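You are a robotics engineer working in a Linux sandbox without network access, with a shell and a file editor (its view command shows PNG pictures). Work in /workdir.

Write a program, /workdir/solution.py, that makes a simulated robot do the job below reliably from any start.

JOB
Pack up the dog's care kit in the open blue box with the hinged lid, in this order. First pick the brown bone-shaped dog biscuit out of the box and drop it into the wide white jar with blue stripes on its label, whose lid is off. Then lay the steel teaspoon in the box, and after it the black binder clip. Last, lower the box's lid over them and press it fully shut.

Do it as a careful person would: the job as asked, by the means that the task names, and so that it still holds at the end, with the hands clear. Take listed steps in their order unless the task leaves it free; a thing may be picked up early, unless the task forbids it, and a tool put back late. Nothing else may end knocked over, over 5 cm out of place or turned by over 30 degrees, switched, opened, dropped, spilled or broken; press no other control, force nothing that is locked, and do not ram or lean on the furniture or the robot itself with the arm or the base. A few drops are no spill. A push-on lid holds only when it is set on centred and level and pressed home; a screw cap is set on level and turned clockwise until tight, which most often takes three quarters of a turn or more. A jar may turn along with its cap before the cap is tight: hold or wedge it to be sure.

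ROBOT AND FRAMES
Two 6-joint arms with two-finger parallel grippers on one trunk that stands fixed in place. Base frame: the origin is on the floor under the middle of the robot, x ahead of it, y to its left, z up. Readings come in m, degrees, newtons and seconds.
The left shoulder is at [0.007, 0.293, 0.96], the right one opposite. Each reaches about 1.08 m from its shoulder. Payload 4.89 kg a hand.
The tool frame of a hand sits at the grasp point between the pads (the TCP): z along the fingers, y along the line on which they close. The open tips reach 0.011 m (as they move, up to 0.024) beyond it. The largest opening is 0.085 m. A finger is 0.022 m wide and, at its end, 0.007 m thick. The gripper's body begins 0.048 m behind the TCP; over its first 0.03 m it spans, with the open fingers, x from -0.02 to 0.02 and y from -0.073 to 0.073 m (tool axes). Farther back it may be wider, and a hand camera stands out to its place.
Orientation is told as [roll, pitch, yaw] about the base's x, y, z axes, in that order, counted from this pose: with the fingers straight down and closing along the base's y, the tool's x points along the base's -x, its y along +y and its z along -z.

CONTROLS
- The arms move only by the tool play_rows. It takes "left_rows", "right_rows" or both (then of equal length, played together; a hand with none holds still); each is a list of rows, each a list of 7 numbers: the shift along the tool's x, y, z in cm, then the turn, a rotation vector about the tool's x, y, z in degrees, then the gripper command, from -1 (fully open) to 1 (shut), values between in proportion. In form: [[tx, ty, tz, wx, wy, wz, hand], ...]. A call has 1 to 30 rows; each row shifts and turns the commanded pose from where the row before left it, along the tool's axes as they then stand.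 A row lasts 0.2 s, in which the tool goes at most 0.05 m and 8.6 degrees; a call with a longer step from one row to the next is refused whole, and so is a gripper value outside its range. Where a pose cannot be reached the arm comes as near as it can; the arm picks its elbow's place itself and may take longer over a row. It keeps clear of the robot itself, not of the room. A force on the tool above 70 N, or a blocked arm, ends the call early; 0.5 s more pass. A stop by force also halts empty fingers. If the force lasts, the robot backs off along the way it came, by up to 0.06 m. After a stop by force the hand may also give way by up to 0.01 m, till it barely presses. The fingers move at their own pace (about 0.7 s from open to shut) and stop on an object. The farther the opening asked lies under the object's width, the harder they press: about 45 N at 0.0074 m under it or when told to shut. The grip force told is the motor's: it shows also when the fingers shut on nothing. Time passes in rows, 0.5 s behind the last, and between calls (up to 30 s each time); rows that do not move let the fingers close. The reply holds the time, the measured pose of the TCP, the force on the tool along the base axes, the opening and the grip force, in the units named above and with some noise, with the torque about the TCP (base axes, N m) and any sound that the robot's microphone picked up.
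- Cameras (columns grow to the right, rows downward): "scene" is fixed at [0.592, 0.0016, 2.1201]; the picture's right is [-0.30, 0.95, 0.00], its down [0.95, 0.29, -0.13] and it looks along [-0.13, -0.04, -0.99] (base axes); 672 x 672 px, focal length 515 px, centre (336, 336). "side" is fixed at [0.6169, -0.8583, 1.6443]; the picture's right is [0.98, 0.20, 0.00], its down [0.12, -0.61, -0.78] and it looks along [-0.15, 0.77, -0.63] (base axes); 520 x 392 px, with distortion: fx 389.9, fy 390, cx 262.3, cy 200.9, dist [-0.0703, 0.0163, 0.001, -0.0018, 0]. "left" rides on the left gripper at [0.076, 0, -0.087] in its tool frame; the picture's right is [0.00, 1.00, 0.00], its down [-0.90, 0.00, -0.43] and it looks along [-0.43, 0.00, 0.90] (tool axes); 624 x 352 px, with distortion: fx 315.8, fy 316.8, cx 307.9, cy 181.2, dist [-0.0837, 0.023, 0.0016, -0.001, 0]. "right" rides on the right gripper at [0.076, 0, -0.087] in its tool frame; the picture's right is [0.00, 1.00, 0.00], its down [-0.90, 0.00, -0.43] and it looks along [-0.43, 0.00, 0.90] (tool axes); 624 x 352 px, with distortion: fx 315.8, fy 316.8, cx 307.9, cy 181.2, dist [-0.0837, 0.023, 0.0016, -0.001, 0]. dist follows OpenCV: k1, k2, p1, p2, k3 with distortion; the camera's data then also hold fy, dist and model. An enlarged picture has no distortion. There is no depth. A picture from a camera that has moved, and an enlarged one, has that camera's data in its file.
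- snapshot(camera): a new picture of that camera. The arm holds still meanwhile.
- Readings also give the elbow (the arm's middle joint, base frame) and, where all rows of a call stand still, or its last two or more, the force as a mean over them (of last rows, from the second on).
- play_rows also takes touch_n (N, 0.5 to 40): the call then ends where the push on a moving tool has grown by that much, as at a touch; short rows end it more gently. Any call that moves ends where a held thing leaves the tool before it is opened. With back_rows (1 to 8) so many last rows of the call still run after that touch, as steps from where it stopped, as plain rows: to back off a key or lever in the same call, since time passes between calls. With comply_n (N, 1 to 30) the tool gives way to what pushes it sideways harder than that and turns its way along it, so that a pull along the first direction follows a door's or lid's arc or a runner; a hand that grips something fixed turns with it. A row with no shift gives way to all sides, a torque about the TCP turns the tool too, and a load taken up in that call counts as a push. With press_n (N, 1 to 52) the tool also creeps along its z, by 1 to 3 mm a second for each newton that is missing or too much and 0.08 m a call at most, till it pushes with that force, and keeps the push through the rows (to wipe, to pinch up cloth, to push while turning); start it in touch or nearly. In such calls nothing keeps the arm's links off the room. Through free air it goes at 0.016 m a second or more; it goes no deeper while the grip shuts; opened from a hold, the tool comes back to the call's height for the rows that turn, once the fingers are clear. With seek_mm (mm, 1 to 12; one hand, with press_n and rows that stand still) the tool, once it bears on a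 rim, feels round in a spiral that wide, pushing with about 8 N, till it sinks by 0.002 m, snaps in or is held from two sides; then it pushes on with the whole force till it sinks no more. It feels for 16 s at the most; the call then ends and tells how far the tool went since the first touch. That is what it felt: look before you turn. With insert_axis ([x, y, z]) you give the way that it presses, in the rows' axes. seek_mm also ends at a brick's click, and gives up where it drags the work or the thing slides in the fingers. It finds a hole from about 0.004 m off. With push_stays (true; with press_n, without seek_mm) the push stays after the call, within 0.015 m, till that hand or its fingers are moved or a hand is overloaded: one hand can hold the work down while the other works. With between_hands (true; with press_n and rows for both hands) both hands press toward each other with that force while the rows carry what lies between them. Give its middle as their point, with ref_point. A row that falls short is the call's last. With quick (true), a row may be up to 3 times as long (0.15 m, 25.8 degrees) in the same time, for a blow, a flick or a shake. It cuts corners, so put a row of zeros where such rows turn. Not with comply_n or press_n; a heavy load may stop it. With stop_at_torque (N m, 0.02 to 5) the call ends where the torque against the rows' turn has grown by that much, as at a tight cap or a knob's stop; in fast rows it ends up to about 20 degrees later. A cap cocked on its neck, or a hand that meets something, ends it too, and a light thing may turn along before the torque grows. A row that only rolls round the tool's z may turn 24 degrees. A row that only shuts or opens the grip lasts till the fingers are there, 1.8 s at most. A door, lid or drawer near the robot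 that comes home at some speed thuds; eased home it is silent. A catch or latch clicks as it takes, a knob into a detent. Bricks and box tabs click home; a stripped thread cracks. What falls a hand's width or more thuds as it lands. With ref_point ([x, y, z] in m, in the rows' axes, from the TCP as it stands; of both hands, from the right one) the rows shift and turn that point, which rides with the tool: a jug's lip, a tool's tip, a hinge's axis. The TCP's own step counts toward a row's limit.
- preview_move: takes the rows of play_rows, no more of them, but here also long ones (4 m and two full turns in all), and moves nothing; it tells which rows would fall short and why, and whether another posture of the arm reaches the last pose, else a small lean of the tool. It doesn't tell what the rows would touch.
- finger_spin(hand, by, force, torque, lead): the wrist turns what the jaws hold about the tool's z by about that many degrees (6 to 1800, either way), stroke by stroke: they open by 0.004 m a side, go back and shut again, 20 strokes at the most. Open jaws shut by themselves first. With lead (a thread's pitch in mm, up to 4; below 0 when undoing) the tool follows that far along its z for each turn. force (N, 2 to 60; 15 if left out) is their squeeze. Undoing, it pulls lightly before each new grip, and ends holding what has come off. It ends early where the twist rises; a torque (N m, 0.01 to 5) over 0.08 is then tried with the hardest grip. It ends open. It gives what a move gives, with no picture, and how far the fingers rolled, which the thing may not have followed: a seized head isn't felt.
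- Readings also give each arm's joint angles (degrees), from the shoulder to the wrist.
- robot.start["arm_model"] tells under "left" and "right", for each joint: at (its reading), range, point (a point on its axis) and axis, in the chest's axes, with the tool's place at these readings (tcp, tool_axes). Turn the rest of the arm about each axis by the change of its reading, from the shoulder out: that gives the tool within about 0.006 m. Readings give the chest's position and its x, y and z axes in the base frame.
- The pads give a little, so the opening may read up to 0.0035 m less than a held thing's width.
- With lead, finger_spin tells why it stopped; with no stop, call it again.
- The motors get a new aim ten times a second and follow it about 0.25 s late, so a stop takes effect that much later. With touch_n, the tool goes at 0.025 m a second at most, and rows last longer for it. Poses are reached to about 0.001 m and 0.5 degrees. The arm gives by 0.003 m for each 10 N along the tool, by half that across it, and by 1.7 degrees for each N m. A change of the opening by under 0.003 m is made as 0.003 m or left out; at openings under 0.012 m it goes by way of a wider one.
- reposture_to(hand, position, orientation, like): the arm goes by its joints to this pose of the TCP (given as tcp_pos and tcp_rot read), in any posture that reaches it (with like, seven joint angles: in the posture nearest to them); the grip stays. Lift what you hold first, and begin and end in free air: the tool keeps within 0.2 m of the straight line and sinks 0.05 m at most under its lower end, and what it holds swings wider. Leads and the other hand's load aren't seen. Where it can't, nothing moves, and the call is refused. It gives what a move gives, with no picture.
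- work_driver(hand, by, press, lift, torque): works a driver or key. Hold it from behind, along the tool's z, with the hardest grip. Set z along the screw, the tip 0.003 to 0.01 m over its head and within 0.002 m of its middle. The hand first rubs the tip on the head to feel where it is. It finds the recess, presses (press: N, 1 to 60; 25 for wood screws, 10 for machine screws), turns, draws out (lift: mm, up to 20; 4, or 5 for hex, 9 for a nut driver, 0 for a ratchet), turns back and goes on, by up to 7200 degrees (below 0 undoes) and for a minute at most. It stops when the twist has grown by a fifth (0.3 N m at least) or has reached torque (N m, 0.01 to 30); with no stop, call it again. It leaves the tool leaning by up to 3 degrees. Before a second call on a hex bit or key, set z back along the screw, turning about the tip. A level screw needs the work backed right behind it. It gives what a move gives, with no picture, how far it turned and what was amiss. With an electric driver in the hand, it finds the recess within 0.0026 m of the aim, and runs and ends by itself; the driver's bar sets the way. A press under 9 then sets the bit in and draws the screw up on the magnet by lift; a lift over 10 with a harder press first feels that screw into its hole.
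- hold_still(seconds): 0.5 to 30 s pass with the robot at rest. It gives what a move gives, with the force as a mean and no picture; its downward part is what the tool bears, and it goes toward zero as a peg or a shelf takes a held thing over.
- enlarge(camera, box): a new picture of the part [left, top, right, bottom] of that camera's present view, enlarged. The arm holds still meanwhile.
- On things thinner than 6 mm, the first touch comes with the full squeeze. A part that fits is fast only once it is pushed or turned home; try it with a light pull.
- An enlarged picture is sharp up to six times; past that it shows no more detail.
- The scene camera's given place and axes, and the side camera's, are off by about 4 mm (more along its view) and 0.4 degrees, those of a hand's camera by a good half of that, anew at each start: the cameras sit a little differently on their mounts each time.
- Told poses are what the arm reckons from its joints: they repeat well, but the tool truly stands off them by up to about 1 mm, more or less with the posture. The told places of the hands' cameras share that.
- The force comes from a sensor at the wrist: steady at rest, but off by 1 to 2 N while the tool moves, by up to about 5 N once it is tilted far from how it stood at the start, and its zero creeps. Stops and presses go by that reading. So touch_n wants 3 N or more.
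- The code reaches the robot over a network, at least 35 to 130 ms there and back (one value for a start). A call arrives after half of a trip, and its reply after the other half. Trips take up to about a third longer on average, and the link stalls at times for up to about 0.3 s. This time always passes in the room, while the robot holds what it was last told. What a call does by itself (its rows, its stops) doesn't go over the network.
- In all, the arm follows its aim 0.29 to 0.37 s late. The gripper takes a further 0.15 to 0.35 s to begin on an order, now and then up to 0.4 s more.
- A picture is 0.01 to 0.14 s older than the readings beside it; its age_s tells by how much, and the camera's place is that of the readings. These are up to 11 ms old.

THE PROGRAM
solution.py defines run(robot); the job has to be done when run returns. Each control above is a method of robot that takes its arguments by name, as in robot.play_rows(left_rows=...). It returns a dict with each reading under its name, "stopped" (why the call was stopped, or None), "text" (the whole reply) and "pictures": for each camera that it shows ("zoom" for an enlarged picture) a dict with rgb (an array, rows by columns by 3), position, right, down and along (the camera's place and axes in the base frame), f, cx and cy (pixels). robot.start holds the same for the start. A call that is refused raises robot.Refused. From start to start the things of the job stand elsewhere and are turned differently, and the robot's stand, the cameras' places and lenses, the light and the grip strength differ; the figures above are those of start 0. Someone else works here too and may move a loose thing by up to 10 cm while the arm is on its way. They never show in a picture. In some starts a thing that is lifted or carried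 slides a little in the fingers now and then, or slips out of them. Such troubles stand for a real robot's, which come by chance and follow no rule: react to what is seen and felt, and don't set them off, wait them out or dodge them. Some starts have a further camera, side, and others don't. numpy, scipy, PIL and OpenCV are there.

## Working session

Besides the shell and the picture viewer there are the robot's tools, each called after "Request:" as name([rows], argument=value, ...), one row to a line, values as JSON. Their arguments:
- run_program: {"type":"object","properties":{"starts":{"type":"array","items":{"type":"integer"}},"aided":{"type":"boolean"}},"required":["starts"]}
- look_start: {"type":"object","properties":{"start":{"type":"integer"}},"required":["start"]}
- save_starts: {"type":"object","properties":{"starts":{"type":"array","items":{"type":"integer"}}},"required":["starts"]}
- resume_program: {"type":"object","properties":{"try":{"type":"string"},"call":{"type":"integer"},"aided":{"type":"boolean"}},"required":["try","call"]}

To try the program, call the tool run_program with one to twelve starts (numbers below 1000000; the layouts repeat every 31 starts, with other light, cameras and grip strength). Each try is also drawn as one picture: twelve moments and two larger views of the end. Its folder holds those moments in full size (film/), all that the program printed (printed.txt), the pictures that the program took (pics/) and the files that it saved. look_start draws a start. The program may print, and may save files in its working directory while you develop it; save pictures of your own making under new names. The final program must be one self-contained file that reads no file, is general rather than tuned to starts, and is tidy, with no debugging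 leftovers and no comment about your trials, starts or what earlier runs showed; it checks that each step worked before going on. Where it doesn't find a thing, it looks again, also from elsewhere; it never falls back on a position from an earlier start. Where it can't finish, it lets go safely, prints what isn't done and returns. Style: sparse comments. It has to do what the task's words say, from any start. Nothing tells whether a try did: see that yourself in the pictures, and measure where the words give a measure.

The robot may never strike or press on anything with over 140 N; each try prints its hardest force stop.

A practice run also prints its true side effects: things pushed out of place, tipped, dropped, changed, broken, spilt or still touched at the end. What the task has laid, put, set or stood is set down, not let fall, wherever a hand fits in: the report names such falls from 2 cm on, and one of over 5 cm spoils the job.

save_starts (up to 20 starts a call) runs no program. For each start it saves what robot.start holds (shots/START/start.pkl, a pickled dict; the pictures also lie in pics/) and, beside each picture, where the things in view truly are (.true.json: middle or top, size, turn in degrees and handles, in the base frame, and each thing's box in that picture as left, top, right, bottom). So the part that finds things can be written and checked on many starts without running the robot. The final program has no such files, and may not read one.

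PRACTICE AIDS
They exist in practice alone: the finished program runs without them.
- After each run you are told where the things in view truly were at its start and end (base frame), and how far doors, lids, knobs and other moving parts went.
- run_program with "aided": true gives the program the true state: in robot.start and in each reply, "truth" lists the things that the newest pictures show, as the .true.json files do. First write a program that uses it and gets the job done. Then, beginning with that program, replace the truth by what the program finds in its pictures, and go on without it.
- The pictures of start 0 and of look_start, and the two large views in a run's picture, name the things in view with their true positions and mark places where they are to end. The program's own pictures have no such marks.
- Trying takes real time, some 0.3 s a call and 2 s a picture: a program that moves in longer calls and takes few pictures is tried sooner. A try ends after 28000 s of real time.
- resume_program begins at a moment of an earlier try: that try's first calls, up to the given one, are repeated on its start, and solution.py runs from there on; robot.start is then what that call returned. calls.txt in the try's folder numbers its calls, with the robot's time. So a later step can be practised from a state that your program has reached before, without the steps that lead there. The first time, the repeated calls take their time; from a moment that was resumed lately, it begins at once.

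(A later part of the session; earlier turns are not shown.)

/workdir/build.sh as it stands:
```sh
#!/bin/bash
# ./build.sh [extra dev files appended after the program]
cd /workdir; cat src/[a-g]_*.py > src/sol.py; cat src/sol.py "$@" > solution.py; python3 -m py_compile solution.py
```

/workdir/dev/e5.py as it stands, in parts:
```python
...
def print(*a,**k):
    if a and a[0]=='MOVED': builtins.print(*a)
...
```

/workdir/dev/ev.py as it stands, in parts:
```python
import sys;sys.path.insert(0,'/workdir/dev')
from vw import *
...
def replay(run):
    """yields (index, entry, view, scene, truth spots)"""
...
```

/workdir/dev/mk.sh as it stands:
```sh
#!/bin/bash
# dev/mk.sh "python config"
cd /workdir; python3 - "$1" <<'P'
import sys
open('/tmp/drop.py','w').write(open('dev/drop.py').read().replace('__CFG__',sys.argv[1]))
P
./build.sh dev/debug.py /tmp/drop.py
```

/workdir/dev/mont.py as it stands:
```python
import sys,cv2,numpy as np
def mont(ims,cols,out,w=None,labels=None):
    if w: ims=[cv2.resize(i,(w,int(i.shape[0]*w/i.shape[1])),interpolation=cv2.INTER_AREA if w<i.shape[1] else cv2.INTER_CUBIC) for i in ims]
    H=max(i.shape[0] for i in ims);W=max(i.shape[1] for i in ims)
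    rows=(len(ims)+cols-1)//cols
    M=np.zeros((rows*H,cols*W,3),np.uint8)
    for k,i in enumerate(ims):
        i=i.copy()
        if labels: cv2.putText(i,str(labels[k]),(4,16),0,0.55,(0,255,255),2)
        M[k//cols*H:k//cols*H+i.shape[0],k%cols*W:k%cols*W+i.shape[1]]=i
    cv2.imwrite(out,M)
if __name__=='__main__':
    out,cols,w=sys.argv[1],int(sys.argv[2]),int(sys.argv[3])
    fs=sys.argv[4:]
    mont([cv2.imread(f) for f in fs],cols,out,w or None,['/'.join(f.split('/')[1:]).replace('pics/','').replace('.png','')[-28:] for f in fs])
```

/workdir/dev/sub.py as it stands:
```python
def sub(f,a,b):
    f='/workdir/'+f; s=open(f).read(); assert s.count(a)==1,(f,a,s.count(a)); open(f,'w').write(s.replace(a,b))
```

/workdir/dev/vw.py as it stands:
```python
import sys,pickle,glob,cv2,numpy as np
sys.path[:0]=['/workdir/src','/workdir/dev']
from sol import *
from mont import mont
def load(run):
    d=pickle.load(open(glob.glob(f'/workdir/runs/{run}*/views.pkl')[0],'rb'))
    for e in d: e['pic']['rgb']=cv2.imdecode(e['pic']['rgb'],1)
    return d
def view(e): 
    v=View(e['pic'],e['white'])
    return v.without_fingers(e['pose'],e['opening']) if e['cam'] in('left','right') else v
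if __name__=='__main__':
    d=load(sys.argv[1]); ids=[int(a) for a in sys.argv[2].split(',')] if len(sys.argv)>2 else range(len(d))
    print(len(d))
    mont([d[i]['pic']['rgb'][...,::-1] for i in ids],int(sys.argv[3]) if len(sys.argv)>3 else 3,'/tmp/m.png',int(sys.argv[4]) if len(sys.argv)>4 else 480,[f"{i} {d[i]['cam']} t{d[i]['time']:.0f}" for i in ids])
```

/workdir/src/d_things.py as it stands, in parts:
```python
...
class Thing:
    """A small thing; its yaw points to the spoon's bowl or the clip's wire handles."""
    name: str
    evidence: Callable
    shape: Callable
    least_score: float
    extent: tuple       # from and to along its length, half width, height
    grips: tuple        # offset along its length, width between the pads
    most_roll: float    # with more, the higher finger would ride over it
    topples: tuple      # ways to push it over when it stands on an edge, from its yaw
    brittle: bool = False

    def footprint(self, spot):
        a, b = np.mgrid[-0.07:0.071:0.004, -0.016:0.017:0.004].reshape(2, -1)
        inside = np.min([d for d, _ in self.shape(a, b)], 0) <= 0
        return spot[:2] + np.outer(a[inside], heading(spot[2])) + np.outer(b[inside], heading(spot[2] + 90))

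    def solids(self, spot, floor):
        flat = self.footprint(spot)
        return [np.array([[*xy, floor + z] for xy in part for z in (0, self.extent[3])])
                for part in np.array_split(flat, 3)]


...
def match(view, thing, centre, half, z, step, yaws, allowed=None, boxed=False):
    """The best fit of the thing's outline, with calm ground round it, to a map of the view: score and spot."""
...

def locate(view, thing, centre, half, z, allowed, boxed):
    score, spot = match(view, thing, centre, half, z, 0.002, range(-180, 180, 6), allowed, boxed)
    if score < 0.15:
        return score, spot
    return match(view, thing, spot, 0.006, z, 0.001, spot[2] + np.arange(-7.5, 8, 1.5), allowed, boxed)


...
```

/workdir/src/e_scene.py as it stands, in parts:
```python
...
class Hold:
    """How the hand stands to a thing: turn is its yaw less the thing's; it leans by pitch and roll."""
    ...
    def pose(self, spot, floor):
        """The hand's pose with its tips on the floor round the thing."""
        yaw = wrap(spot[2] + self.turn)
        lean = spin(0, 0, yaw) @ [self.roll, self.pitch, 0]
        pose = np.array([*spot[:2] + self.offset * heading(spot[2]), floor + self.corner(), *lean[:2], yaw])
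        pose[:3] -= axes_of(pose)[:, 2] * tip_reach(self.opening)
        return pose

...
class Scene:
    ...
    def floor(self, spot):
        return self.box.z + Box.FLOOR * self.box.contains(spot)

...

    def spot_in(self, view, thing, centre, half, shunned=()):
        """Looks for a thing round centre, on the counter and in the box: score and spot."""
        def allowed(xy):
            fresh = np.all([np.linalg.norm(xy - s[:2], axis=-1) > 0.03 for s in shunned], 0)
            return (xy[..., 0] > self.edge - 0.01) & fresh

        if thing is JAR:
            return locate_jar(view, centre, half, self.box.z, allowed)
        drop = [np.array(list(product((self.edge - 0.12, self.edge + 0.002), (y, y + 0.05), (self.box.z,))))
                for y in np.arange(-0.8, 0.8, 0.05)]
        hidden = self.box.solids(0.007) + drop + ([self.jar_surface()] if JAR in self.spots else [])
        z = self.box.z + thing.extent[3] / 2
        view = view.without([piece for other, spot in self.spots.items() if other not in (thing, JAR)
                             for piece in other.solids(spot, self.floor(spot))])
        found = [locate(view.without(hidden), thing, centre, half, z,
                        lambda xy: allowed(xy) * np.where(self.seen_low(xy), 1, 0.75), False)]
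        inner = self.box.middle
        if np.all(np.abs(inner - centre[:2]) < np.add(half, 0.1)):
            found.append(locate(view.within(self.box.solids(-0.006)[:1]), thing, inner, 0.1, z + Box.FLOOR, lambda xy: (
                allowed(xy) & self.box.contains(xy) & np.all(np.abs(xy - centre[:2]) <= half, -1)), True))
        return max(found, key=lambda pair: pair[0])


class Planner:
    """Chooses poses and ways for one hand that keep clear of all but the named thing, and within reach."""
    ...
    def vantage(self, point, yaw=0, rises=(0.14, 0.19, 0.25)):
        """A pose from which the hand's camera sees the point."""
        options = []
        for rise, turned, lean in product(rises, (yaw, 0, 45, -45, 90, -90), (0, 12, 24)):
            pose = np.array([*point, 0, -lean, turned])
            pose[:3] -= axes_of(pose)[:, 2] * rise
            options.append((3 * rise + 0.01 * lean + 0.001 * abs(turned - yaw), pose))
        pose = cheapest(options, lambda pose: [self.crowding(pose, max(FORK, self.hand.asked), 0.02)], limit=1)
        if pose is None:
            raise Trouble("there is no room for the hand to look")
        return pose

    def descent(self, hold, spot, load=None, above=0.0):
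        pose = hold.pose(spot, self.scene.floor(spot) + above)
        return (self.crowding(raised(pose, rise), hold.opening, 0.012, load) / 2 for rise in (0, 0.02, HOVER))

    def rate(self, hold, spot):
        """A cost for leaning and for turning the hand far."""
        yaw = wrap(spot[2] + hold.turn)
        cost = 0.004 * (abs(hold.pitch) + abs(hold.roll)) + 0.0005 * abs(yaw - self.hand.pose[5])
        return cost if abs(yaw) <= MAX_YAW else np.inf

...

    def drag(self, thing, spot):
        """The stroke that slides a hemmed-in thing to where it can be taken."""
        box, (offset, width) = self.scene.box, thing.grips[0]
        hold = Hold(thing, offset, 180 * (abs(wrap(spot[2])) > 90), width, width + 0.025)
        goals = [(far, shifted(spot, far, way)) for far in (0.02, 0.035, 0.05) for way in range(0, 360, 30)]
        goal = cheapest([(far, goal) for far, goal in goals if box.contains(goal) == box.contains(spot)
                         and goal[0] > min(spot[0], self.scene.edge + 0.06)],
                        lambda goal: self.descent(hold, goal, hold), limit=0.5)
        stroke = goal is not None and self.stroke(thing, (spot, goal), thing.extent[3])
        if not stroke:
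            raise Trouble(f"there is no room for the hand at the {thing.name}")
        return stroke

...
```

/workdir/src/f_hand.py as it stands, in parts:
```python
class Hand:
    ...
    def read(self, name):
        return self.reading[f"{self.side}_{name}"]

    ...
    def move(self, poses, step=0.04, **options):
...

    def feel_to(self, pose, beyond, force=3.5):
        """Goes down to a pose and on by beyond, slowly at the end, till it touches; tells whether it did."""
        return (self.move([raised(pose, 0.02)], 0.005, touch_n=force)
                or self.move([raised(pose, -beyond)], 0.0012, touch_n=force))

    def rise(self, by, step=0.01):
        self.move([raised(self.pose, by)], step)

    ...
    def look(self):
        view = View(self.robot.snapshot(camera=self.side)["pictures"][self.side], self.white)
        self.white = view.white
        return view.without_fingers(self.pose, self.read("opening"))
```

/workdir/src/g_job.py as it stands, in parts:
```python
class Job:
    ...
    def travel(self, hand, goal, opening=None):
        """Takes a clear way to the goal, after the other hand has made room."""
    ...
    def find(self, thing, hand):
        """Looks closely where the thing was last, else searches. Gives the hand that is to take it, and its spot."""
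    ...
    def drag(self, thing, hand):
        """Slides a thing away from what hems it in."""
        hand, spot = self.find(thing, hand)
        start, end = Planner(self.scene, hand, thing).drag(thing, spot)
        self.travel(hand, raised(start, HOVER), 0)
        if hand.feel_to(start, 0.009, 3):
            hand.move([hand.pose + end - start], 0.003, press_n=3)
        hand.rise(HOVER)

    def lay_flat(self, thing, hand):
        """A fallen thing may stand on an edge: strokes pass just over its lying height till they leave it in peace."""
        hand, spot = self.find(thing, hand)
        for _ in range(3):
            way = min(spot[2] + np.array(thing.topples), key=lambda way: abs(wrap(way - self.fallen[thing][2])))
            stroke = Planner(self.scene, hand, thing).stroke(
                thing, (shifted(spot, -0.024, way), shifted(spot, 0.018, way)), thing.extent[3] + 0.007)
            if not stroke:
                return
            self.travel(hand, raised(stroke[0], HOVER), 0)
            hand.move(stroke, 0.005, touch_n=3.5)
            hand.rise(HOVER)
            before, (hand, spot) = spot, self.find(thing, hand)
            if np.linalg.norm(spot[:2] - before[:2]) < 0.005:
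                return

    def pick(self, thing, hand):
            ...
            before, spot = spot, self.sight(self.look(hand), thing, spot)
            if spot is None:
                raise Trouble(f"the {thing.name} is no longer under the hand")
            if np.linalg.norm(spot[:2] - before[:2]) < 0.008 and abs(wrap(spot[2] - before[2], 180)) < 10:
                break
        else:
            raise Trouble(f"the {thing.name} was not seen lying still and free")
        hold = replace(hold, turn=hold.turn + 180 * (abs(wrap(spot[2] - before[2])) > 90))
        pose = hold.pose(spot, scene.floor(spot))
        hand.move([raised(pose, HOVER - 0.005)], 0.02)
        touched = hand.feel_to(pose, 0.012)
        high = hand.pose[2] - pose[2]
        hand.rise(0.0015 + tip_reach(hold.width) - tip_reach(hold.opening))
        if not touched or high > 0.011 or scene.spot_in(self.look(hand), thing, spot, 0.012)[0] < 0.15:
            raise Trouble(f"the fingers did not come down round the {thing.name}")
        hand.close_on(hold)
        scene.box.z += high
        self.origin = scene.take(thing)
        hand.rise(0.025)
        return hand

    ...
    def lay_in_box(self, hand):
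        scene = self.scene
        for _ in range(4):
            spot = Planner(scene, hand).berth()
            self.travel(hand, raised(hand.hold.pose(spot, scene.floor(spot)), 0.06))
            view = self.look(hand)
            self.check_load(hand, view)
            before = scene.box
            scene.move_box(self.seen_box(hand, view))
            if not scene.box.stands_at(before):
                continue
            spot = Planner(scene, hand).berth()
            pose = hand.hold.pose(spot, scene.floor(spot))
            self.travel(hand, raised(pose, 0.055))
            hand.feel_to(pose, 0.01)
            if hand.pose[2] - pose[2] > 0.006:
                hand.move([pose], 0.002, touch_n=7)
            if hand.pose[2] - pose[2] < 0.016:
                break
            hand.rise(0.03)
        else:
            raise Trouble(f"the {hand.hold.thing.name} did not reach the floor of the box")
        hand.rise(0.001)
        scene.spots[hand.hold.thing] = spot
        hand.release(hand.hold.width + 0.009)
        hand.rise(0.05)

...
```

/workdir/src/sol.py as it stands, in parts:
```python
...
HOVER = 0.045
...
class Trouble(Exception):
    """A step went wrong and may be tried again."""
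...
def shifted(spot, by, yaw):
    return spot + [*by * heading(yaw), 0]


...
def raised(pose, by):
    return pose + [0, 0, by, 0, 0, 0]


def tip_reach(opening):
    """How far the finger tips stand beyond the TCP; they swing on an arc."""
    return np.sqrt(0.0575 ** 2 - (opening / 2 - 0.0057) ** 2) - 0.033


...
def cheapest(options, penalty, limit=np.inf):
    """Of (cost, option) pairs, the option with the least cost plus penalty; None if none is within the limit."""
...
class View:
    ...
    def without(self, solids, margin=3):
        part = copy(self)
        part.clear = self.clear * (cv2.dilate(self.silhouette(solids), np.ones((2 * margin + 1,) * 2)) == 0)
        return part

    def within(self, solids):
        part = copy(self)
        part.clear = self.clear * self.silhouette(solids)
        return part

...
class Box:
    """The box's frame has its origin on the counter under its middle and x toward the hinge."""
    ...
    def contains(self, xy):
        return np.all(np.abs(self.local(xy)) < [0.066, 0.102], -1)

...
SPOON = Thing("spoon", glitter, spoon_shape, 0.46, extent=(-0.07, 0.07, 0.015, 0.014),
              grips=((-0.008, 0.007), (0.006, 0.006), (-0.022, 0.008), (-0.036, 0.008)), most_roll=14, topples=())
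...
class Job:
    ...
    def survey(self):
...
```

```bash
cd /workdir; python3 dev/vw.py 020_start57 7,8 2 800; grep -h 'press 3' runs/0*/log.txt | cut -c1-110; grep -h -B1 'press 3' runs/0{15,16,17,19}*/log.txt runs/020_start42/log.txt | grep True | cut -c1-100; grep -E 'fit_box|pick ' runs/020_start57/log.txt | head -4
```

```text
80
56 press 3 R [.6088 -.0075 .9552 -0 -0 -3] op 0 26 Fz 2.8
47 press 3 R [.6359 -.0681 .9548 -0 0 4] op 0 27 Fz 2.6
48 press 3 R [.6120 -.0131 .9546 0 -0 -5] op 0 24 Fz 2.3
176 press 3 L [.7844 .1713 .9503 -7 -10 -36] op 0 28 Fz .5000
36 press 3 R [.5666 -.0130 .9548 0 -0 -12] op 0 28 Fz 2.5
37 press 3 R [.6245 -.0607 .9542 -0 0 5] op 0 26 Fz 3.3
46 press 3 R [.5685 -.1069 .9549 -0 -0 -2] op 0 27 Fz 3.4
36 press 3 R [.6292 -.0172 .9549 0 0 -7] op 0 25 Fz 2.1
36 press 3 R [.5606 -.0565 .9479 0 -0 5] op 0 27 Fz 4.2 heard: crash
53 move > True R [.6085 .0268 .9550 -0 -0 -3] op 0 28 Fz 1.3000
44 move > True R [.6361 -.1026 .9547 -0 0 4] op 0 24 Fz .8000
45 move > True R [.5942 .0169 .9548 0 0 -5] op 0 24 Fz 1.5000
174 move > True L [.7732 .1551 .9567 -7 -10 -36] op 0 27 Fz 1.1000
33 move > True R [.5673 .0221 .9549 -0 0 -12] op 0 28 Fz .9000
34 move > True R [.6245 -.0950 .9543 -0 0 5] op 0 26 Fz 1.2000
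41 move > True R [.5683 -.1561 .9551 -0 -0 -2] op 0 26 Fz 2.3
33 move > True R [.6473 -.0466 .9550 0 -0 -8] op 0 25 Fz .7000
4 fit_box > (Box(0.5678 -0.0834 0.9176 0.2 103.8),.9595)
4 fit_box > (Box(0.5666 -0.0836 0.9166 0.1 104.6),.9607)
4 fit_box > (Box(0.5665 -0.0837 0.9167 0.1 104.8),.9608)
94 pick RAISED the biscuit was not seen lying still and free
```

View /tmp/m.png

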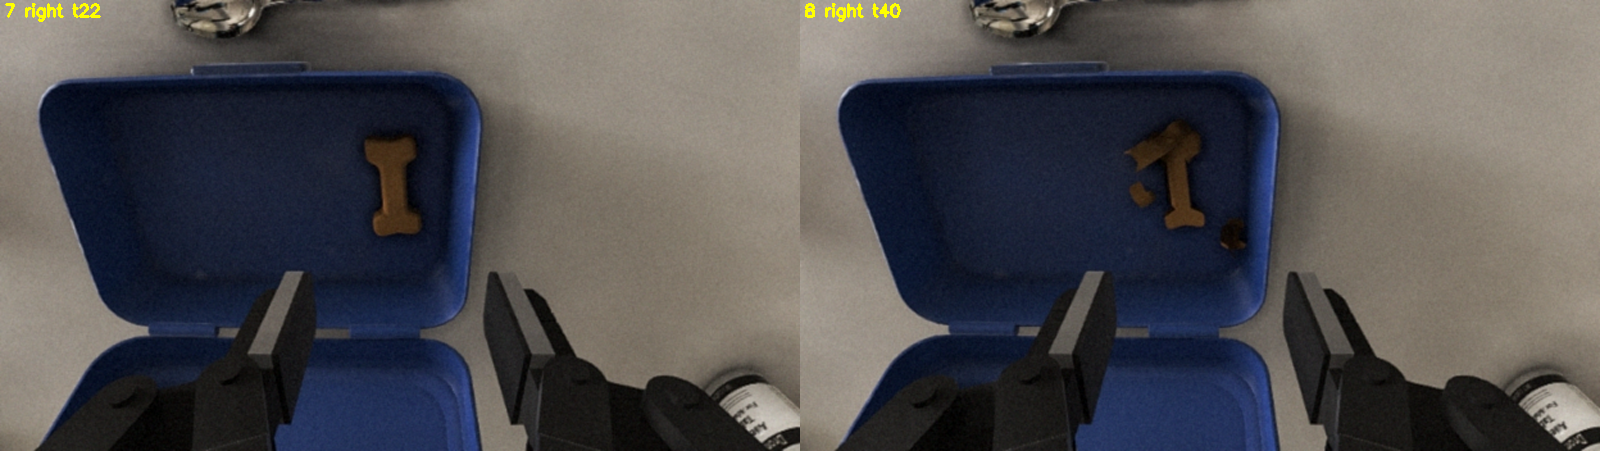

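```bash
cd /workdir; grep -h ' .0120 >' runs/0{17,19,20}*/log.txt | awk '{print $4, $10}' | sed 's/[(,].*(//; s/(//; s/,.*//' | sort -k1,1 -k2,2n | awk '{a[$1]=a[$1]" "substr($2,1,3)} END{for(k in a) print k, substr(a[k],1,60)}'; python3 - <<'E'
import sys; sys.path.insert(0,'dev')
from sub import sub
sub('src/d_things.py','''def locate(view, thing, centre, half, z, allowed, boxed):
    score, spot = match(view, thing, centre, half, z, 0.002, range(-180, 180, 6), allowed, boxed)''',
'''def locate(view, thing, centre, half, z, yaws, allowed, boxed):
    score, spot = match(view, thing, centre, half, z, 0.002, yaws, allowed, boxed)''')
sub('src/e_scene.py','def spot_in(self, view, thing, centre, half, shunned=()):','def spot_in(self, view, thing, centre, half, shunned=(), yaws=range(-180, 180, 6)):')
sub('src/e_scene.py','''        found = [locate(view.without(hidden), thing, centre, half, z,
''','''        found = [locate(view.without(hidden), thing, centre, half, z, yaws,
''')
sub('src/e_scene.py','''            found.append(locate(view.within(self.box.solids(-0.006)[:1]), thing, inner, 0.1, z + Box.FLOOR, lambda xy: (
                allowed(xy) & self.box.contains(xy) & np.all(np.abs(xy - centre[:2]) <= half, -1)), True))
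''','''            inside = view.within(self.box.solids(-0.006)[:1])
            found.append(locate(inside, thing, inner, 0.1, z + Box.FLOOR, yaws, lambda xy: (
                allowed(xy) & self.box.contains(xy) & np.all(np.abs(xy - centre[:2]) <= half, -1)), True))
''')
sub('src/f_hand.py','''    def feel_to(self, pose, beyond, force=3.5):''','''    def feel_to(self, pose, beyond, force=3.5, step=0.0012):''')
sub('src/f_hand.py','''-beyond)], 0.0012, touch_n''','''-beyond)], step, touch_n''')
s=open('src/g_job.py').read()
a=s.index('    def drag(self'); b=s.index('    def lay_flat(')
s=s[:a]+'''    def still_at(self, hand, thing, spot, least):
        """The spot as the hand now sees it, or None if the thing has moved."""
        score, seen = self.scene.spot_in(self.look(hand), thing, spot, 0.02, yaws=spot[2] + np.arange(-18, 19, 6))
        if score > least and np.linalg.norm((seen - spot)[:2]) < 0.009 and abs(seen[2] - spot[2]) < 11:
            return seen
        return None

    def drag(self, thing, hand, spot):
        """Slides a thing away from what hems it in, with the shut tips resting on it."""
        start, end = Planner(self.scene, hand, thing).drag(thing, spot)
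        self.travel(hand, raised(start, HOVER), 0)
        if hand.feel_to(start, 0.009, 3, 0.0006):
            pressed = raised(hand.pose, -0.0007)
            hand.move([pressed, pressed + end - start], 0.003)
        hand.rise(HOVER)

'''+s[b:]
a=s.index('        hand, spot = self.find(thing, hand)\n        for _ in range(6):'); b=s.index('        pose = hold.pose(spot, scene.floor(spot))\n        hand.move([raised(pose, HOVER - 0.005)]')
s=s[:a]+'''        for _ in range(4):
            hand, spot = self.find(thing, hand)
            hold = Planner(scene, hand, thing).hold(thing, spot)
            if hold is None:
                self.drag(thing, hand, spot)
                continue
            self.travel(hand, raised(hold.pose(spot, scene.floor(spot)), HOVER), hold.opening)
            spot = self.still_at(hand, thing, spot, 0.4)
            if spot is not None:
                break
        else:
            raise Trouble(f"the {thing.name} was not seen lying still and free")
'''+s[b:]
s=s.replace('''scene.spot_in(self.look(hand), thing, spot, 0.012)[0] < 0.15:''','''scene.spot_in(self.look(hand), thing, spot, 0.012, yaws=[spot[2]])[0] < 0.3:''')
open('src/g_job.py','w').write(s)
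E
sed -n '/def find/,/def check_load/p' src/g_job.py
```

```text
clip  .46 .52 .53 .56 .59 .60 .61 .62 .62 .65 .65 .65 .65 .66 .66
spoon  .26 .39 .45 .53 .56 .57 .59 .59 .60 .60 .61 .62 .62 .62 .63
biscuit  0 0 .58 .59 .62 .62 .63 .63 .64 .64 .66 .66 .66 .66 .66 .66
    def find(self, thing, hand):
        """Looks closely where the thing was last, else searches. Gives the hand that is to take it, and its spot."""
        scene, shunned = self.scene, []
        spot = scene.spots.get(thing)
        for _ in range(3):
            if spot is None:
                spot = self.search(thing, hand, shunned)
                shunned.append(spot)
            looker = hand if scene.box.contains(spot) else self.hands["left" if spot[1] > scene.box.y - 0.12 else "right"]
            spot = self.sight(self.view_of(looker, spot), thing, spot)
            if spot is not None:
                return looker, spot
        del scene.spots[thing]
        raise Trouble(f"the {thing.name} was not found")

    def still_at(self, hand, thing, spot, least):
        """The spot as the hand now sees it, or None if the thing has moved."""
        score, seen = self.scene.spot_in(self.look(hand), thing, spot, 0.02, yaws=spot[2] + np.arange(-18, 19, 6))
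        if score > least and np.linalg.norm((seen - spot)[:2]) < 0.009 and abs(seen[2] - spot[2]) < 11:
            return seen
        return None

    def drag(self, thing, hand, spot):
        """Slides a thing away from what hems it in, with the shut tips resting on it."""
        start, end = Planner(self.scene, hand, thing).drag(thing, spot)
        self.travel(hand, raised(start, HOVER), 0)
        if hand.feel_to(start, 0.009, 3, 0.0006):
            pressed = raised(hand.pose, -0.0007)
            hand.move([pressed, pressed + end - start], 0.003)
        hand.rise(HOVER)

    def lay_flat(self, thing, hand):
        """A fallen thing may stand on an edge: strokes pass just over its lying height till they leave it in peace."""
        hand, spot = self.find(thing, hand)
        for _ in range(3):
            way = min(spot[2] + np.array(thing.topples), key=lambda way: abs(wrap(way - self.fallen[thing][2])))
            stroke = Planner(self.scene, hand, thing).stroke(
                thing, (shifted(spot, -0.024, way), shifted(spot, 0.018, way)), thing.extent[3] + 0.007)
            if not stroke:
                return
            self.travel(hand, raised(stroke[0], HOVER), 0)
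            hand.move(stroke, 0.005, touch_n=3.5)
            hand.rise(HOVER)
            before, (hand, spot) = spot, self.find(thing, hand)
            if np.linalg.norm(spot[:2] - before[:2]) < 0.005:
                return

    def pick(self, thing, hand):
        scene = self.scene
        if thing in self.fallen and thing.topples:
            self.lay_flat(thing, hand)
            del self.fallen[thing]
        for _ in range(4):
            hand, spot = self.find(thing, hand)
            hold = Planner(scene, hand, thing).hold(thing, spot)
            if hold is None:
                self.drag(thing, hand, spot)
                continue
            self.travel(hand, raised(hold.pose(spot, scene.floor(spot)), HOVER), hold.opening)
            spot = self.still_at(hand, thing, spot, 0.4)
            if spot is not None:
                break
        else:
            raise Trouble(f"the {thing.name} was not seen lying still and free")
        pose = hold.pose(spot, scene.floor(spot))
        hand.move([raised(pose, HOVER - 0.005)], 0.02)
        touched = hand.feel_to(pose, 0.012)
        high = hand.pose[2] - pose[2]
        hand.rise(0.0015 + tip_reach(hold.width) - tip_reach(hold.opening))
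        if not touched or high > 0.011 or scene.spot_in(self.look(hand), thing, spot, 0.012, yaws=[spot[2]])[0] < 0.3:
            raise Trouble(f"the fingers did not come down round the {thing.name}")
        hand.close_on(hold)
        scene.box.z += high
        self.origin = scene.take(thing)
        hand.rise(0.025)
        return hand

    def check_load(self, hand, view):
```

```bash
cd /workdir; python3 - <<'E'
import sys; sys.path.insert(0,'dev')
from sub import sub
sub('src/g_job.py','def still_at(self, hand, thing, spot, least):','def still_at(self, hand, thing, spot):')
sub('src/g_job.py','if score > least and','if score > 0.38 and')
sub('src/g_job.py','self.still_at(hand, thing, spot, 0.4)','self.still_at(hand, thing, spot)')
sub('src/g_job.py','''        if hand.feel_to(start, 0.009, 3, 0.0006):''','''        if self.still_at(hand, thing, spot) is not None and hand.feel_to(start, 0.009, 3, 0.0006):''')
sub('src/g_job.py','''        if not touched or high > 0.011 or scene.spot_in(self.look(hand), thing, spot, 0.012, yaws=[spot[2]])[0] < 0.3:
''','''        score, _ = scene.spot_in(self.look(hand), thing, spot, 0.012, yaws=[spot[2]])
        if not touched or high > 0.011 or score < 0.3:
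''')
E
./build.sh dev/debug.py; head -20 runs/020_start57/calls.txt | tail -10
```

```text
11 15.5 s play_rows
12 15.5 s snapshot
13 18.6 s play_rows
14 18.6 s snapshot
15 21.2 s play_rows
16 22.4 s play_rows
17 22.5 s snapshot
18 25.6 s play_rows
19 26.7 s play_rows
20 28.4 s play_rows
```

Request:
resume_program(try="020_start57", call=13, aided=true)

```text
start 57: the program ran to its end; ended at 169 s after 78 calls; force stops 0; side effects: none; picture: runs/021_start57/film.png
truly, at the start (base frame, m): dog biscuit middle [0.57, -0.09, 0.925], turned 0.0 degrees; chew jar middle [0.506, -0.42, 0.966], turned -61.0 degrees; teaspoon middle [0.468, -0.065, 0.922], turned -85.0 degrees; lunch box top [0.57, -0.09, 0.919], turned -90.0 degrees; bag clip middle [0.491, 0.446, 0.923], turned -177.0 degrees; lunch box lid middle [0.682, -0.09, 1.025], turned to 105.0 degrees (shut 0.0, open 105.0); lunch box middle [0.57, -0.09, 0.936], turned -90.0 degrees; flea tabs box middle [0.861, -0.194, 0.986], turned -7.0 degrees; powder tub middle [0.8, -0.46, 0.973], turned -30.0 degrees
truly, at the end (base frame, m): dog biscuit middle [0.505, -0.419, 0.925], turned -3.0 degrees; chew jar middle [0.506, -0.42, 0.966], turned -61.0 degrees; teaspoon middle [0.477, -0.066, 0.922], turned -100.0 degrees; lunch box top [0.57, -0.09, 0.919], turned -90.0 degrees; bag clip middle [0.491, 0.446, 0.923], turned -177.0 degrees; lunch box lid middle [0.682, -0.09, 1.025], turned to 105.0 degrees (shut 0.0, open 105.0); treat pouch middle [0.585, 0.58, 1.005], turned -40.0 degrees; lid middle [0.7, 0.51, 1.014], turned 60.0 degrees; supplement bottle middle [0.725, 0.39, 0.965], turned -10.0 degrees; pill vial middle [0.7, 0.51, 0.966], turned 60.0 degrees
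truly, parts that move: lunch box lid turns from 0 (shut) to 105 (open) degrees: 105 at the start, 105 to 105 on the way, 105 at the end; pill drawer slides from 0 (shut) to 410 (open) mm: 0 at the start, 0 to 0 on the way, 0 at the end
Trouble: the fingers closed beside the spoon.
Trouble: stopped in row 1 (left hand): the held thing left the tool; the commanded pose is now the measured one.
Trouble: there is no room for the hand at the spoon.
Trouble: there is no room for the hand at the spoon.
Trouble: there is no room for the hand at the spoon.
Trouble: there is no room for the hand at the spoon.
Not done: lay the spoon in the box, lay the clip in the box, shut the lid.
```

```bash
cd /workdir; grep -vE 'route|vantage' runs/021_start57/log.txt | cut -c1-140 | grep -A7 -m1 'drag >'; grep -vE 'route|vantage' runs/021_start57/log.txt | cut -c1-140 | grep -B16 -A12 -m1 'RAISED'
```

```text
29 drag > ([.5612 -.0218 .9571 0 0 4],[.5612 -.0568 .9571 0 0 4]) pen 0.00
32 grip 0 > None R [.5673 -.0827 1.0615 0 -0 0] op 0 27 Fz -.1000
34 move > False R [.5609 -.0219 1.0025 -0 0 4] op 0 28 Fz .5000
34 LOOK 5 right
34 spot_in v5 biscuit [.5612 -.0218 -176] .0200 > (.6431,[.5582 -.0238 -177])
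36 move > False R [.5620 -.0213 .9771 -0 0 5] op 0 27 Fz .6000
46 move > True R [.5616 -.0217 .9550 -0 0 4] op 0 27 Fz .4000
49 move > False R [.5624 -.0563 .9547 0 0 4] op 0 27 Fz 2.3
104 move > False L [.4597 -.0624 1.0549 0 -0 0] op .0524 .1000 Fz .1000
104 LOOK 13 left
104 spot_in v13 spoon [.4590 -.0630 -84] .1200 > (.6210,[.4690 -.0550 -82]) [3s]
104 hold > Hold(off -0.022 t0 op 0.025 p0 r14) pen 0.02
109 grip .0250 > None L [.4596 -.0624 1.0549 0 -0 0] op .0253 .1000 Fz .3000
112 move > False L [.4595 -.0339 .9879 2 -14 -83] op .0253 .2000 Fz .1000
112 LOOK 14 left
112 spot_in v14 spoon [.4690 -.0550 -82] .0200 > (.5838,[.4690 -.0550 -81])
114 move > False L [.4604 -.0349 .9840 2 -14 -81] op .0253 0 Fz .5000
115 move > False L [.4593 -.0336 .9631 2 -14 -81] op .0253 .1000 Fz .4000
120 move > True L [.4590 -.0337 .9424 2 -14 -81] op .0253 .1000 Fz 1
121 move > False L [.4591 -.0336 .9443 2 -14 -81] op .0253 .2000 Fz -.1000
121 LOOK 15 left
121 spot_in v15 spoon [.4690 -.0550 -81] .0120 > (.5487,[.4670 -.0490 -81])
123 grip 0 > None L [.4597 -.0332 .9449 2 -14 -81] op 0 27 Fz 2.4
126 grip .0250 > None L [.4596 -.0334 .9440 2 -14 -81] op .0248 .1000 Fz 0
126 pick RAISED the fingers closed beside the spoon
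129 move > False L [.4693 -.0550 1.0553 -0 0 0] op .0248 .1000 Fz -.6000
131 grip .0520 > None L [.4694 -.0549 1.0553 -0 0 0] op .0520 0 Fz -.7000
131 LOOK 16 left S(0.473 -0.065 0.922 -87.0 13)
131 spot_in v16 spoon [.4690 -.0550 -82] .1200 > (.6822,[.4750 -.0650 -84]) [2s]
131 hold > Hold(off -0.036 t0 op 0.019 p0 r14) pen 0.06
135 grip .0190 > None L [.4694 -.0549 1.0553 -0 0 0] op .0189 0 Fz -.7000
138 move > False L [.4648 -.0293 .9881 1 -14 -84] op .0189 .1000 Fz .4000
138 LOOK 17 left
138 spot_in v17 spoon [.4750 -.0650 -84] .0200 > (.4686,[.4750 -.0610 -81])
139 move > False L [.4631 -.0268 .9820 2 -14 -81] op .0189 .1000 Fz .4000
141 move > False L [.4639 -.0258 .9633 2 -14 -81] op .0189 0 Fz .6000
146 move > True L [.4637 -.0265 .9415 2 -14 -81] op .0189 0 Fz .9000
```

```bash
cd /workdir; cat > /tmp/t.py <<'E'

def run(robot):
    job=Job(robot); job.survey(); h=job.hands['left']; spot=np.array([0.525,0.165,-32.])
    out=[]
    for off in (None,-0.064,-0.05,-0.036,-0.022,-0.008,0.006,0.018):
        xy=shifted(spot,0.04,spot[2]+90)[:2] if off is None else shifted(spot,off,spot[2])[:2]
        p=np.array([*xy,0.915+tip_reach(0),0,0,spot[2]+90])
        if off is None: job.travel(h,raised(p,0.03),0)
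        h.move([raised(p,0.02)]); h.move([raised(p,-0.004)],0.0006,touch_n=3); out.append((off,round(1000*(h.pose[2]-p[2]),1))); h.move([raised(p,0.02)])
    print(out)
E
./build.sh /tmp/t.py
```

```text
(no output)
```

Request:
resume_program(try="020_start62", call=1, aided=true)

```text
start 62: the program ran to its end; ended at 71 s after 30 calls; force stops 0; side effects: none; picture: runs/022_start62/film.png
truly, at the start (base frame, m): dog biscuit middle [0.62, -0.04, 0.925], turned 0.0 degrees; chew jar middle [0.579, -0.431, 0.966], turned -141.0 degrees; teaspoon middle [0.525, 0.165, 0.922], turned -32.0 degrees; lunch box top [0.62, -0.04, 0.919], turned -90.0 degrees; bag clip middle [0.604, 0.44, 0.923], turned 136.0 degrees; lunch box lid middle [0.732, -0.04, 1.025], turned to 105.0 degrees (shut 0.0, open 105.0)
truly, at the end (base frame, m): dog biscuit middle [0.62, -0.04, 0.925], turned 0.0 degrees; chew jar middle [0.579, -0.431, 0.966], turned -141.0 degrees; teaspoon middle [0.525, 0.165, 0.922], turned -32.0 degrees; lunch box top [0.62, -0.04, 0.919], turned -90.0 degrees; bag clip middle [0.604, 0.44, 0.923], turned 136.0 degrees; lunch box lid middle [0.732, -0.04, 1.025], turned to 105.0 degrees (shut 0.0, open 105.0); lunch box middle [0.62, -0.04, 0.936], turned -90.0 degrees; supplement bottle middle [0.79, 0.3, 0.957], turned -20.0 degrees; pill drawer middle [0.703, -0.025, 0.75], slid to 0.0 (shut 0.0, open 0.41); supplement bottle middle [0.775, 0.44, 0.965], turned -10.0 degrees; eye wash bottle middle [0.915, 0.358, 0.977], turned -40.0 degrees; gauze box middle [0.922, -0.08, 0.989], turned -6.0 degrees
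truly, parts that move: lunch box lid turns from 0 (shut) to 105 (open) degrees: 105 at the start, 105 to 105 on the way, 105 at the end; pill drawer slides from 0 (shut) to 410 (open) mm: 0 at the start, 0 to 0 on the way, 0 at the end
[(None, np.float64(-0.4)), (-0.064, np.float64(2.9)), (-0.05, np.float64(3.0)), (-0.036, np.float64(5.6)), (-0.022, np.float64(8.0)), (-0.008, np.float64(10.7)), (0.006, np.float64(12.5)), (0.018, np.float64(13.8))]
```

```bash
cd /workdir; python3 - <<'E'
import sys; sys.path.insert(0,'dev')
from sub import sub
sub('src/e_scene.py','''        options = []
        for (rank, (offset, width)), turn, slack, pitch, roll in product(
                enumerate(thing.grips), (0, 180), (0.017, 0.011), (0, 8, -8, 16, -16), (0, 7, -7, 14, -14)):
            hold = Hold(thing, offset, turn, width, width + slack, pitch, roll)
            if abs(roll) <= thing.most_roll:
                options.append((0.04 * rank + 0.1 * (slack < 0.017) + 0.01 * abs(roll) + self.rate(hold, spot), hold))
''','''        options, rolls = [], (0,) if thing.brittle else (0, 7, -7)
        for (rank, (offset, width)), turn, slack, pitch, roll in product(
                enumerate(thing.grips), (0, 180), (0.017, 0.011), (0, 8, -8, 16, -16), rolls):
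            hold = Hold(thing, offset, turn, width, width + slack, pitch, roll)
            options.append((0.04 * rank + 0.1 * (slack < 0.017) + 0.01 * abs(roll) + self.rate(hold, spot), hold))
''')
s=open('src/d_things.py').read()
import re
s=re.sub(r' most_roll=\d+,','',s); s=s.replace('    most_roll: float    # with more, the higher finger would ride over it\n','')
open('src/d_things.py','w').write(s)
sub('src/g_job.py','hand.rise(0.0015 + tip_reach','hand.rise(0.001 + tip_reach')
sub('src/e_scene.py','''        goals = [(far, shifted(spot, far, way)) for far in (0.02, 0.035, 0.05) for way in range(0, 360, 30)]
        goal = cheapest([(far, goal) for far, goal in goals if box.contains(goal) == box.contains(spot)
                         and goal[0] > min(spot[0], self.scene.edge + 0.06)],
                        lambda goal: self.descent(hold, goal, hold), limit=0.5)
''','''        front = min(thing.footprint(spot)[:, 0].min(), self.scene.edge + 0.01)
        goals = [(far, shifted(spot, far, way)) for far in (0.02, 0.035, 0.05) for way in range(0, 360, 30)]
        goal = cheapest([(far, goal) for far, goal in goals if box.contains(goal) == box.contains(spot)
                         and thing.footprint(goal)[:, 0].min() >= front],
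                        lambda goal: self.descent(hold, goal, hold), limit=0.5)
''')
sub('src/e_scene.py','width, width + 0.025)','width, width + 0.02)')
E
dev/mk.sh "_SKIP=['move_biscuit','shut_lid']"; tail -3 runs/021_start57/calls.txt; grep -E '^[0-9]+ 10[0-4]' runs/021_start57/calls.txt
```

```text
89 160.9 s snapshot
90 163.5 s snapshot
91 168.5 s play_rows
57 100.2 s play_rows
58 104.2 s play_rows
59 104.2 s snapshot
```

Request:
resume_program(try="021_start57", call=91, aided=true)

```text
start 57: the program ran to its end; ended at 217 s after 16 calls; force stops 0; side effects: none; picture: runs/023_start57/film.png
truly, at the start (base frame, m): dog biscuit middle [0.57, -0.09, 0.925], turned 0.0 degrees; chew jar middle [0.506, -0.42, 0.966], turned -61.0 degrees; teaspoon middle [0.468, -0.065, 0.922], turned -85.0 degrees; lunch box top [0.57, -0.09, 0.919], turned -90.0 degrees; bag clip middle [0.491, 0.446, 0.923], turned -177.0 degrees; lunch box lid middle [0.682, -0.09, 1.025], turned to 105.0 degrees (shut 0.0, open 105.0); lunch box middle [0.57, -0.09, 0.936], turned -90.0 degrees; flea tabs box middle [0.861, -0.194, 0.986], turned -7.0 degrees; powder tub middle [0.8, -0.46, 0.973], turned -30.0 degrees
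truly, at the end (base frame, m): dog biscuit middle [0.505, -0.419, 0.925], turned -3.0 degrees; chew jar middle [0.506, -0.42, 0.966], turned -61.0 degrees; teaspoon middle [0.477, -0.066, 0.922], turned -100.0 degrees; lunch box top [0.57, -0.09, 0.919], turned -90.0 degrees; bag clip middle [0.491, 0.446, 0.923], turned -177.0 degrees; lunch box lid middle [0.682, -0.09, 1.025], turned to 105.0 degrees (shut 0.0, open 105.0); treat pouch middle [0.585, 0.58, 1.005], turned -40.0 degrees; lid middle [0.7, 0.51, 1.014], turned 60.0 degrees; supplement bottle middle [0.725, 0.39, 0.965], turned -10.0 degrees; pill vial middle [0.7, 0.51, 0.966], turned 60.0 degrees
truly, parts that move: lunch box lid turns from 0 (shut) to 105 (open) degrees: 105 at the start, 105 to 105 on the way, 105 at the end; pill drawer slides from 0 (shut) to 410 (open) mm: 0 at the start, 0 to 0 on the way, 0 at the end
Trouble: there is no room for the hand at the spoon.
Trouble: there is no room for the hand at the spoon.
Trouble: there is no room for the hand at the spoon.
Trouble: there is no room for the hand at the spoon.
Trouble: there is no room for the hand at the spoon.
Trouble: there is no room for the hand at the spoon.
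Not done: lay the spoon in the box, lay the clip in the box, shut the lid.
```

Request:
resume_program(try="021_start57", call=57, aided=true)

```text
start 57: the program ran to its end; ended at 232 s after 63 calls; force stops 0; side effects: none; picture: runs/024_start57/film.png
truly, at the start (base frame, m): dog biscuit middle [0.57, -0.09, 0.925], turned 0.0 degrees; chew jar middle [0.506, -0.42, 0.966], turned -61.0 degrees; teaspoon middle [0.468, -0.065, 0.922], turned -85.0 degrees; lunch box top [0.57, -0.09, 0.919], turned -90.0 degrees; bag clip middle [0.491, 0.446, 0.923], turned -177.0 degrees; lunch box lid middle [0.682, -0.09, 1.025], turned to 105.0 degrees (shut 0.0, open 105.0); lunch box middle [0.57, -0.09, 0.936], turned -90.0 degrees; flea tabs box middle [0.861, -0.194, 0.986], turned -7.0 degrees; powder tub middle [0.8, -0.46, 0.973], turned -30.0 degrees
truly, at the end (base frame, m): dog biscuit middle [0.505, -0.419, 0.925], turned -3.0 degrees; chew jar middle [0.506, -0.42, 0.966], turned -61.0 degrees; teaspoon middle [0.539, -0.098, 0.926], turned 88.0 degrees; lunch box top [0.57, -0.09, 0.919], turned -90.0 degrees; bag clip middle [0.577, -0.126, 0.927], turned 90.0 degrees; lunch box lid middle [0.682, -0.09, 1.025], turned to 105.0 degrees (shut 0.0, open 105.0); treat pouch middle [0.585, 0.58, 1.005], turned -40.0 degrees; lid middle [0.7, 0.51, 1.014], turned 60.0 degrees; supplement bottle middle [0.725, 0.39, 0.965], turned -10.0 degrees; pill vial middle [0.7, 0.51, 0.966], turned 60.0 degrees
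truly, parts that move: lunch box lid turns from 0 (shut) to 105 (open) degrees: 105 at the start, 105 to 105 on the way, 105 at the end; pill drawer slides from 0 (shut) to 410 (open) mm: 0 at the start, 0 to 0 on the way, 0 at the end; battery drawer slides from 0 (shut) to 410 (open) mm: 0 at the start, 0 to 0 on the way, 0 at the end
Done: the biscuit is in the jar, the spoon and the clip are in the box, and its lid is shut.
```

```bash
cd /workdir; grep -E 'hold >|grip 0 |berth' runs/024_start57/log.txt | cut -c1-130|head -5; grep -E 'spot_in|stroke' runs/023_start57/log.txt | tail -2 | cut -c1-130; cat > /tmp/e7.py <<'E'
import sys;sys.path.insert(0,'/workdir/dev')
from ev import *
class H: pass
for i,e,v,sc,T in replay('023_start57'): pass
h=H();h.side='left';h.pose=e['pose'];s=np.array([0.477,-0.066,-100.]);sc.spots[SPOON]=s;print(sc.box,sc.edge)
P=Planner(sc,h,SPOON)
hold=Hold(SPOON,-0.008,180,0.007,0.027)
for far in (0.02,0.035):
  for way in (150,180,210):
    g=shifted(s,far,way);print(far,way,SPOON.footprint(g)[:,0].min().round(3),np.round(list(P.descent(hold,g,hold)),2),np.round(list(P.descent(hold,g)),2))
for turn in (0,90,180,270):
  for lean in ((0,0),(12,0),(-12,0),(0,12),(0,-12),(20,0),(-20,0),(0,20),(0,-20)):
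    t=Hold(SPOON,-0.008,turn,0,0,*lean)
    if np.isfinite(P.rate(t,s)): print(turn,lean,np.round(list(P.descent(t,s,above=0.014)),2),end='; ')
E
python3 /tmp/e7.py
```

```text
116 hold > Hold(off -0.022 t0 op 0.025 p0 r7) pen 0.09
133 grip 0 > None L [.4629 -.0331 .9415 1 -7 -83] op .0076 37 Fz .2000
136 berth > [.5375 -.1035 90] pen 1.32
143 berth > [.5379 -.1069 91] pen 1.32
177 hold > Hold(off 0.000 t180 op 0.049 p0 r0) pen 0.00
200 spot_in v9 spoon [.4770 -.0640 -98] .1200 > (.5523,[.4770 -.0640 -98]) [2s]
200 spot_in v10 spoon [.4770 -.0640 -98] .1200 > (.5500,[.4770 -.0640 -98]) [2s]
Box(x=np.float64(0.5669782829512703), y=np.float64(-0.08345077419065446), z=np.float64(0.9167207317938492), yaw=np.float64(0.2537526723978968), angle=np.float64(104.49676891663373)) 0.42000000000000004
0.02 150 0.437 [0.83 0.16 0.01] [0.83 0.16 0.  ]
0.02 180 0.434 [0.79 0.11 0.  ] [0.79 0.11 0.  ]
0.02 210 0.437 [1.08 0.26 0.04] [1.08 0.25 0.02]
0.035 150 0.424 [0.51 0.   0.  ] [0.51 0.   0.  ]
0.035 180 0.419 [0.34 0.   0.  ] [0.34 0.   0.  ]
0.035 210 0.424 [0.79 0.   0.  ] [0.79 0.   0.  ]
0 (0, 0) [0.71 0.29 0.  ]; 0 (12, 0) [0.55 0.23 0.  ]; 0 (-12, 0) [0.71 0.2  0.  ]; 0 (0, 12) [0.21 0.11 0.  ]; 0 (0, -12) [1.52 0.42 0.  ]; 0 (20, 0) [0.68 0.22 0.  ]; 0 (-20, 0) [0.71 0.15 0.  ]; 0 (0, 20) [0.09 0.1  0.  ]; 0 (0, -20) [1.8  0.48 0.  ]; 90 (0, 0) [0.44 0.44 0.  ]; 90 (12, 0) [1.24 0.57 0.  ]; 90 (-12, 0) [0.11 0.39 0.  ]; 90 (0, 12) [0.44 0.44 0.  ]; 90 (0, -12) [0.44 0.44 0.  ]; 90 (20, 0) [1.85 0.68 0.  ]; 90 (-20, 0) [0.04 0.29 0.  ]; 90 (0, 20) [0.42 0.4  0.  ]; 90 (0, -20) [0.44 0.44 0.  ]; 180 (0, 0) [0.71 0.29 0.  ]; 180 (12, 0) [0.71 0.2  0.  ]; 180 (-12, 0) [0.55 0.23 0.  ]; 180 (0, 12) [1.52 0.42 0.  ]; 180 (0, -12) [0.21 0.11 0.  ]; 180 (20, 0) [0.71 0.15 0.  ]; 180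 (-20, 0) [0.68 0.22 0.  ]; 180 (0, 20) [1.8  0.48 0.  ]; 180 (0, -20) [0.09 0.1  0.  ]; 
```

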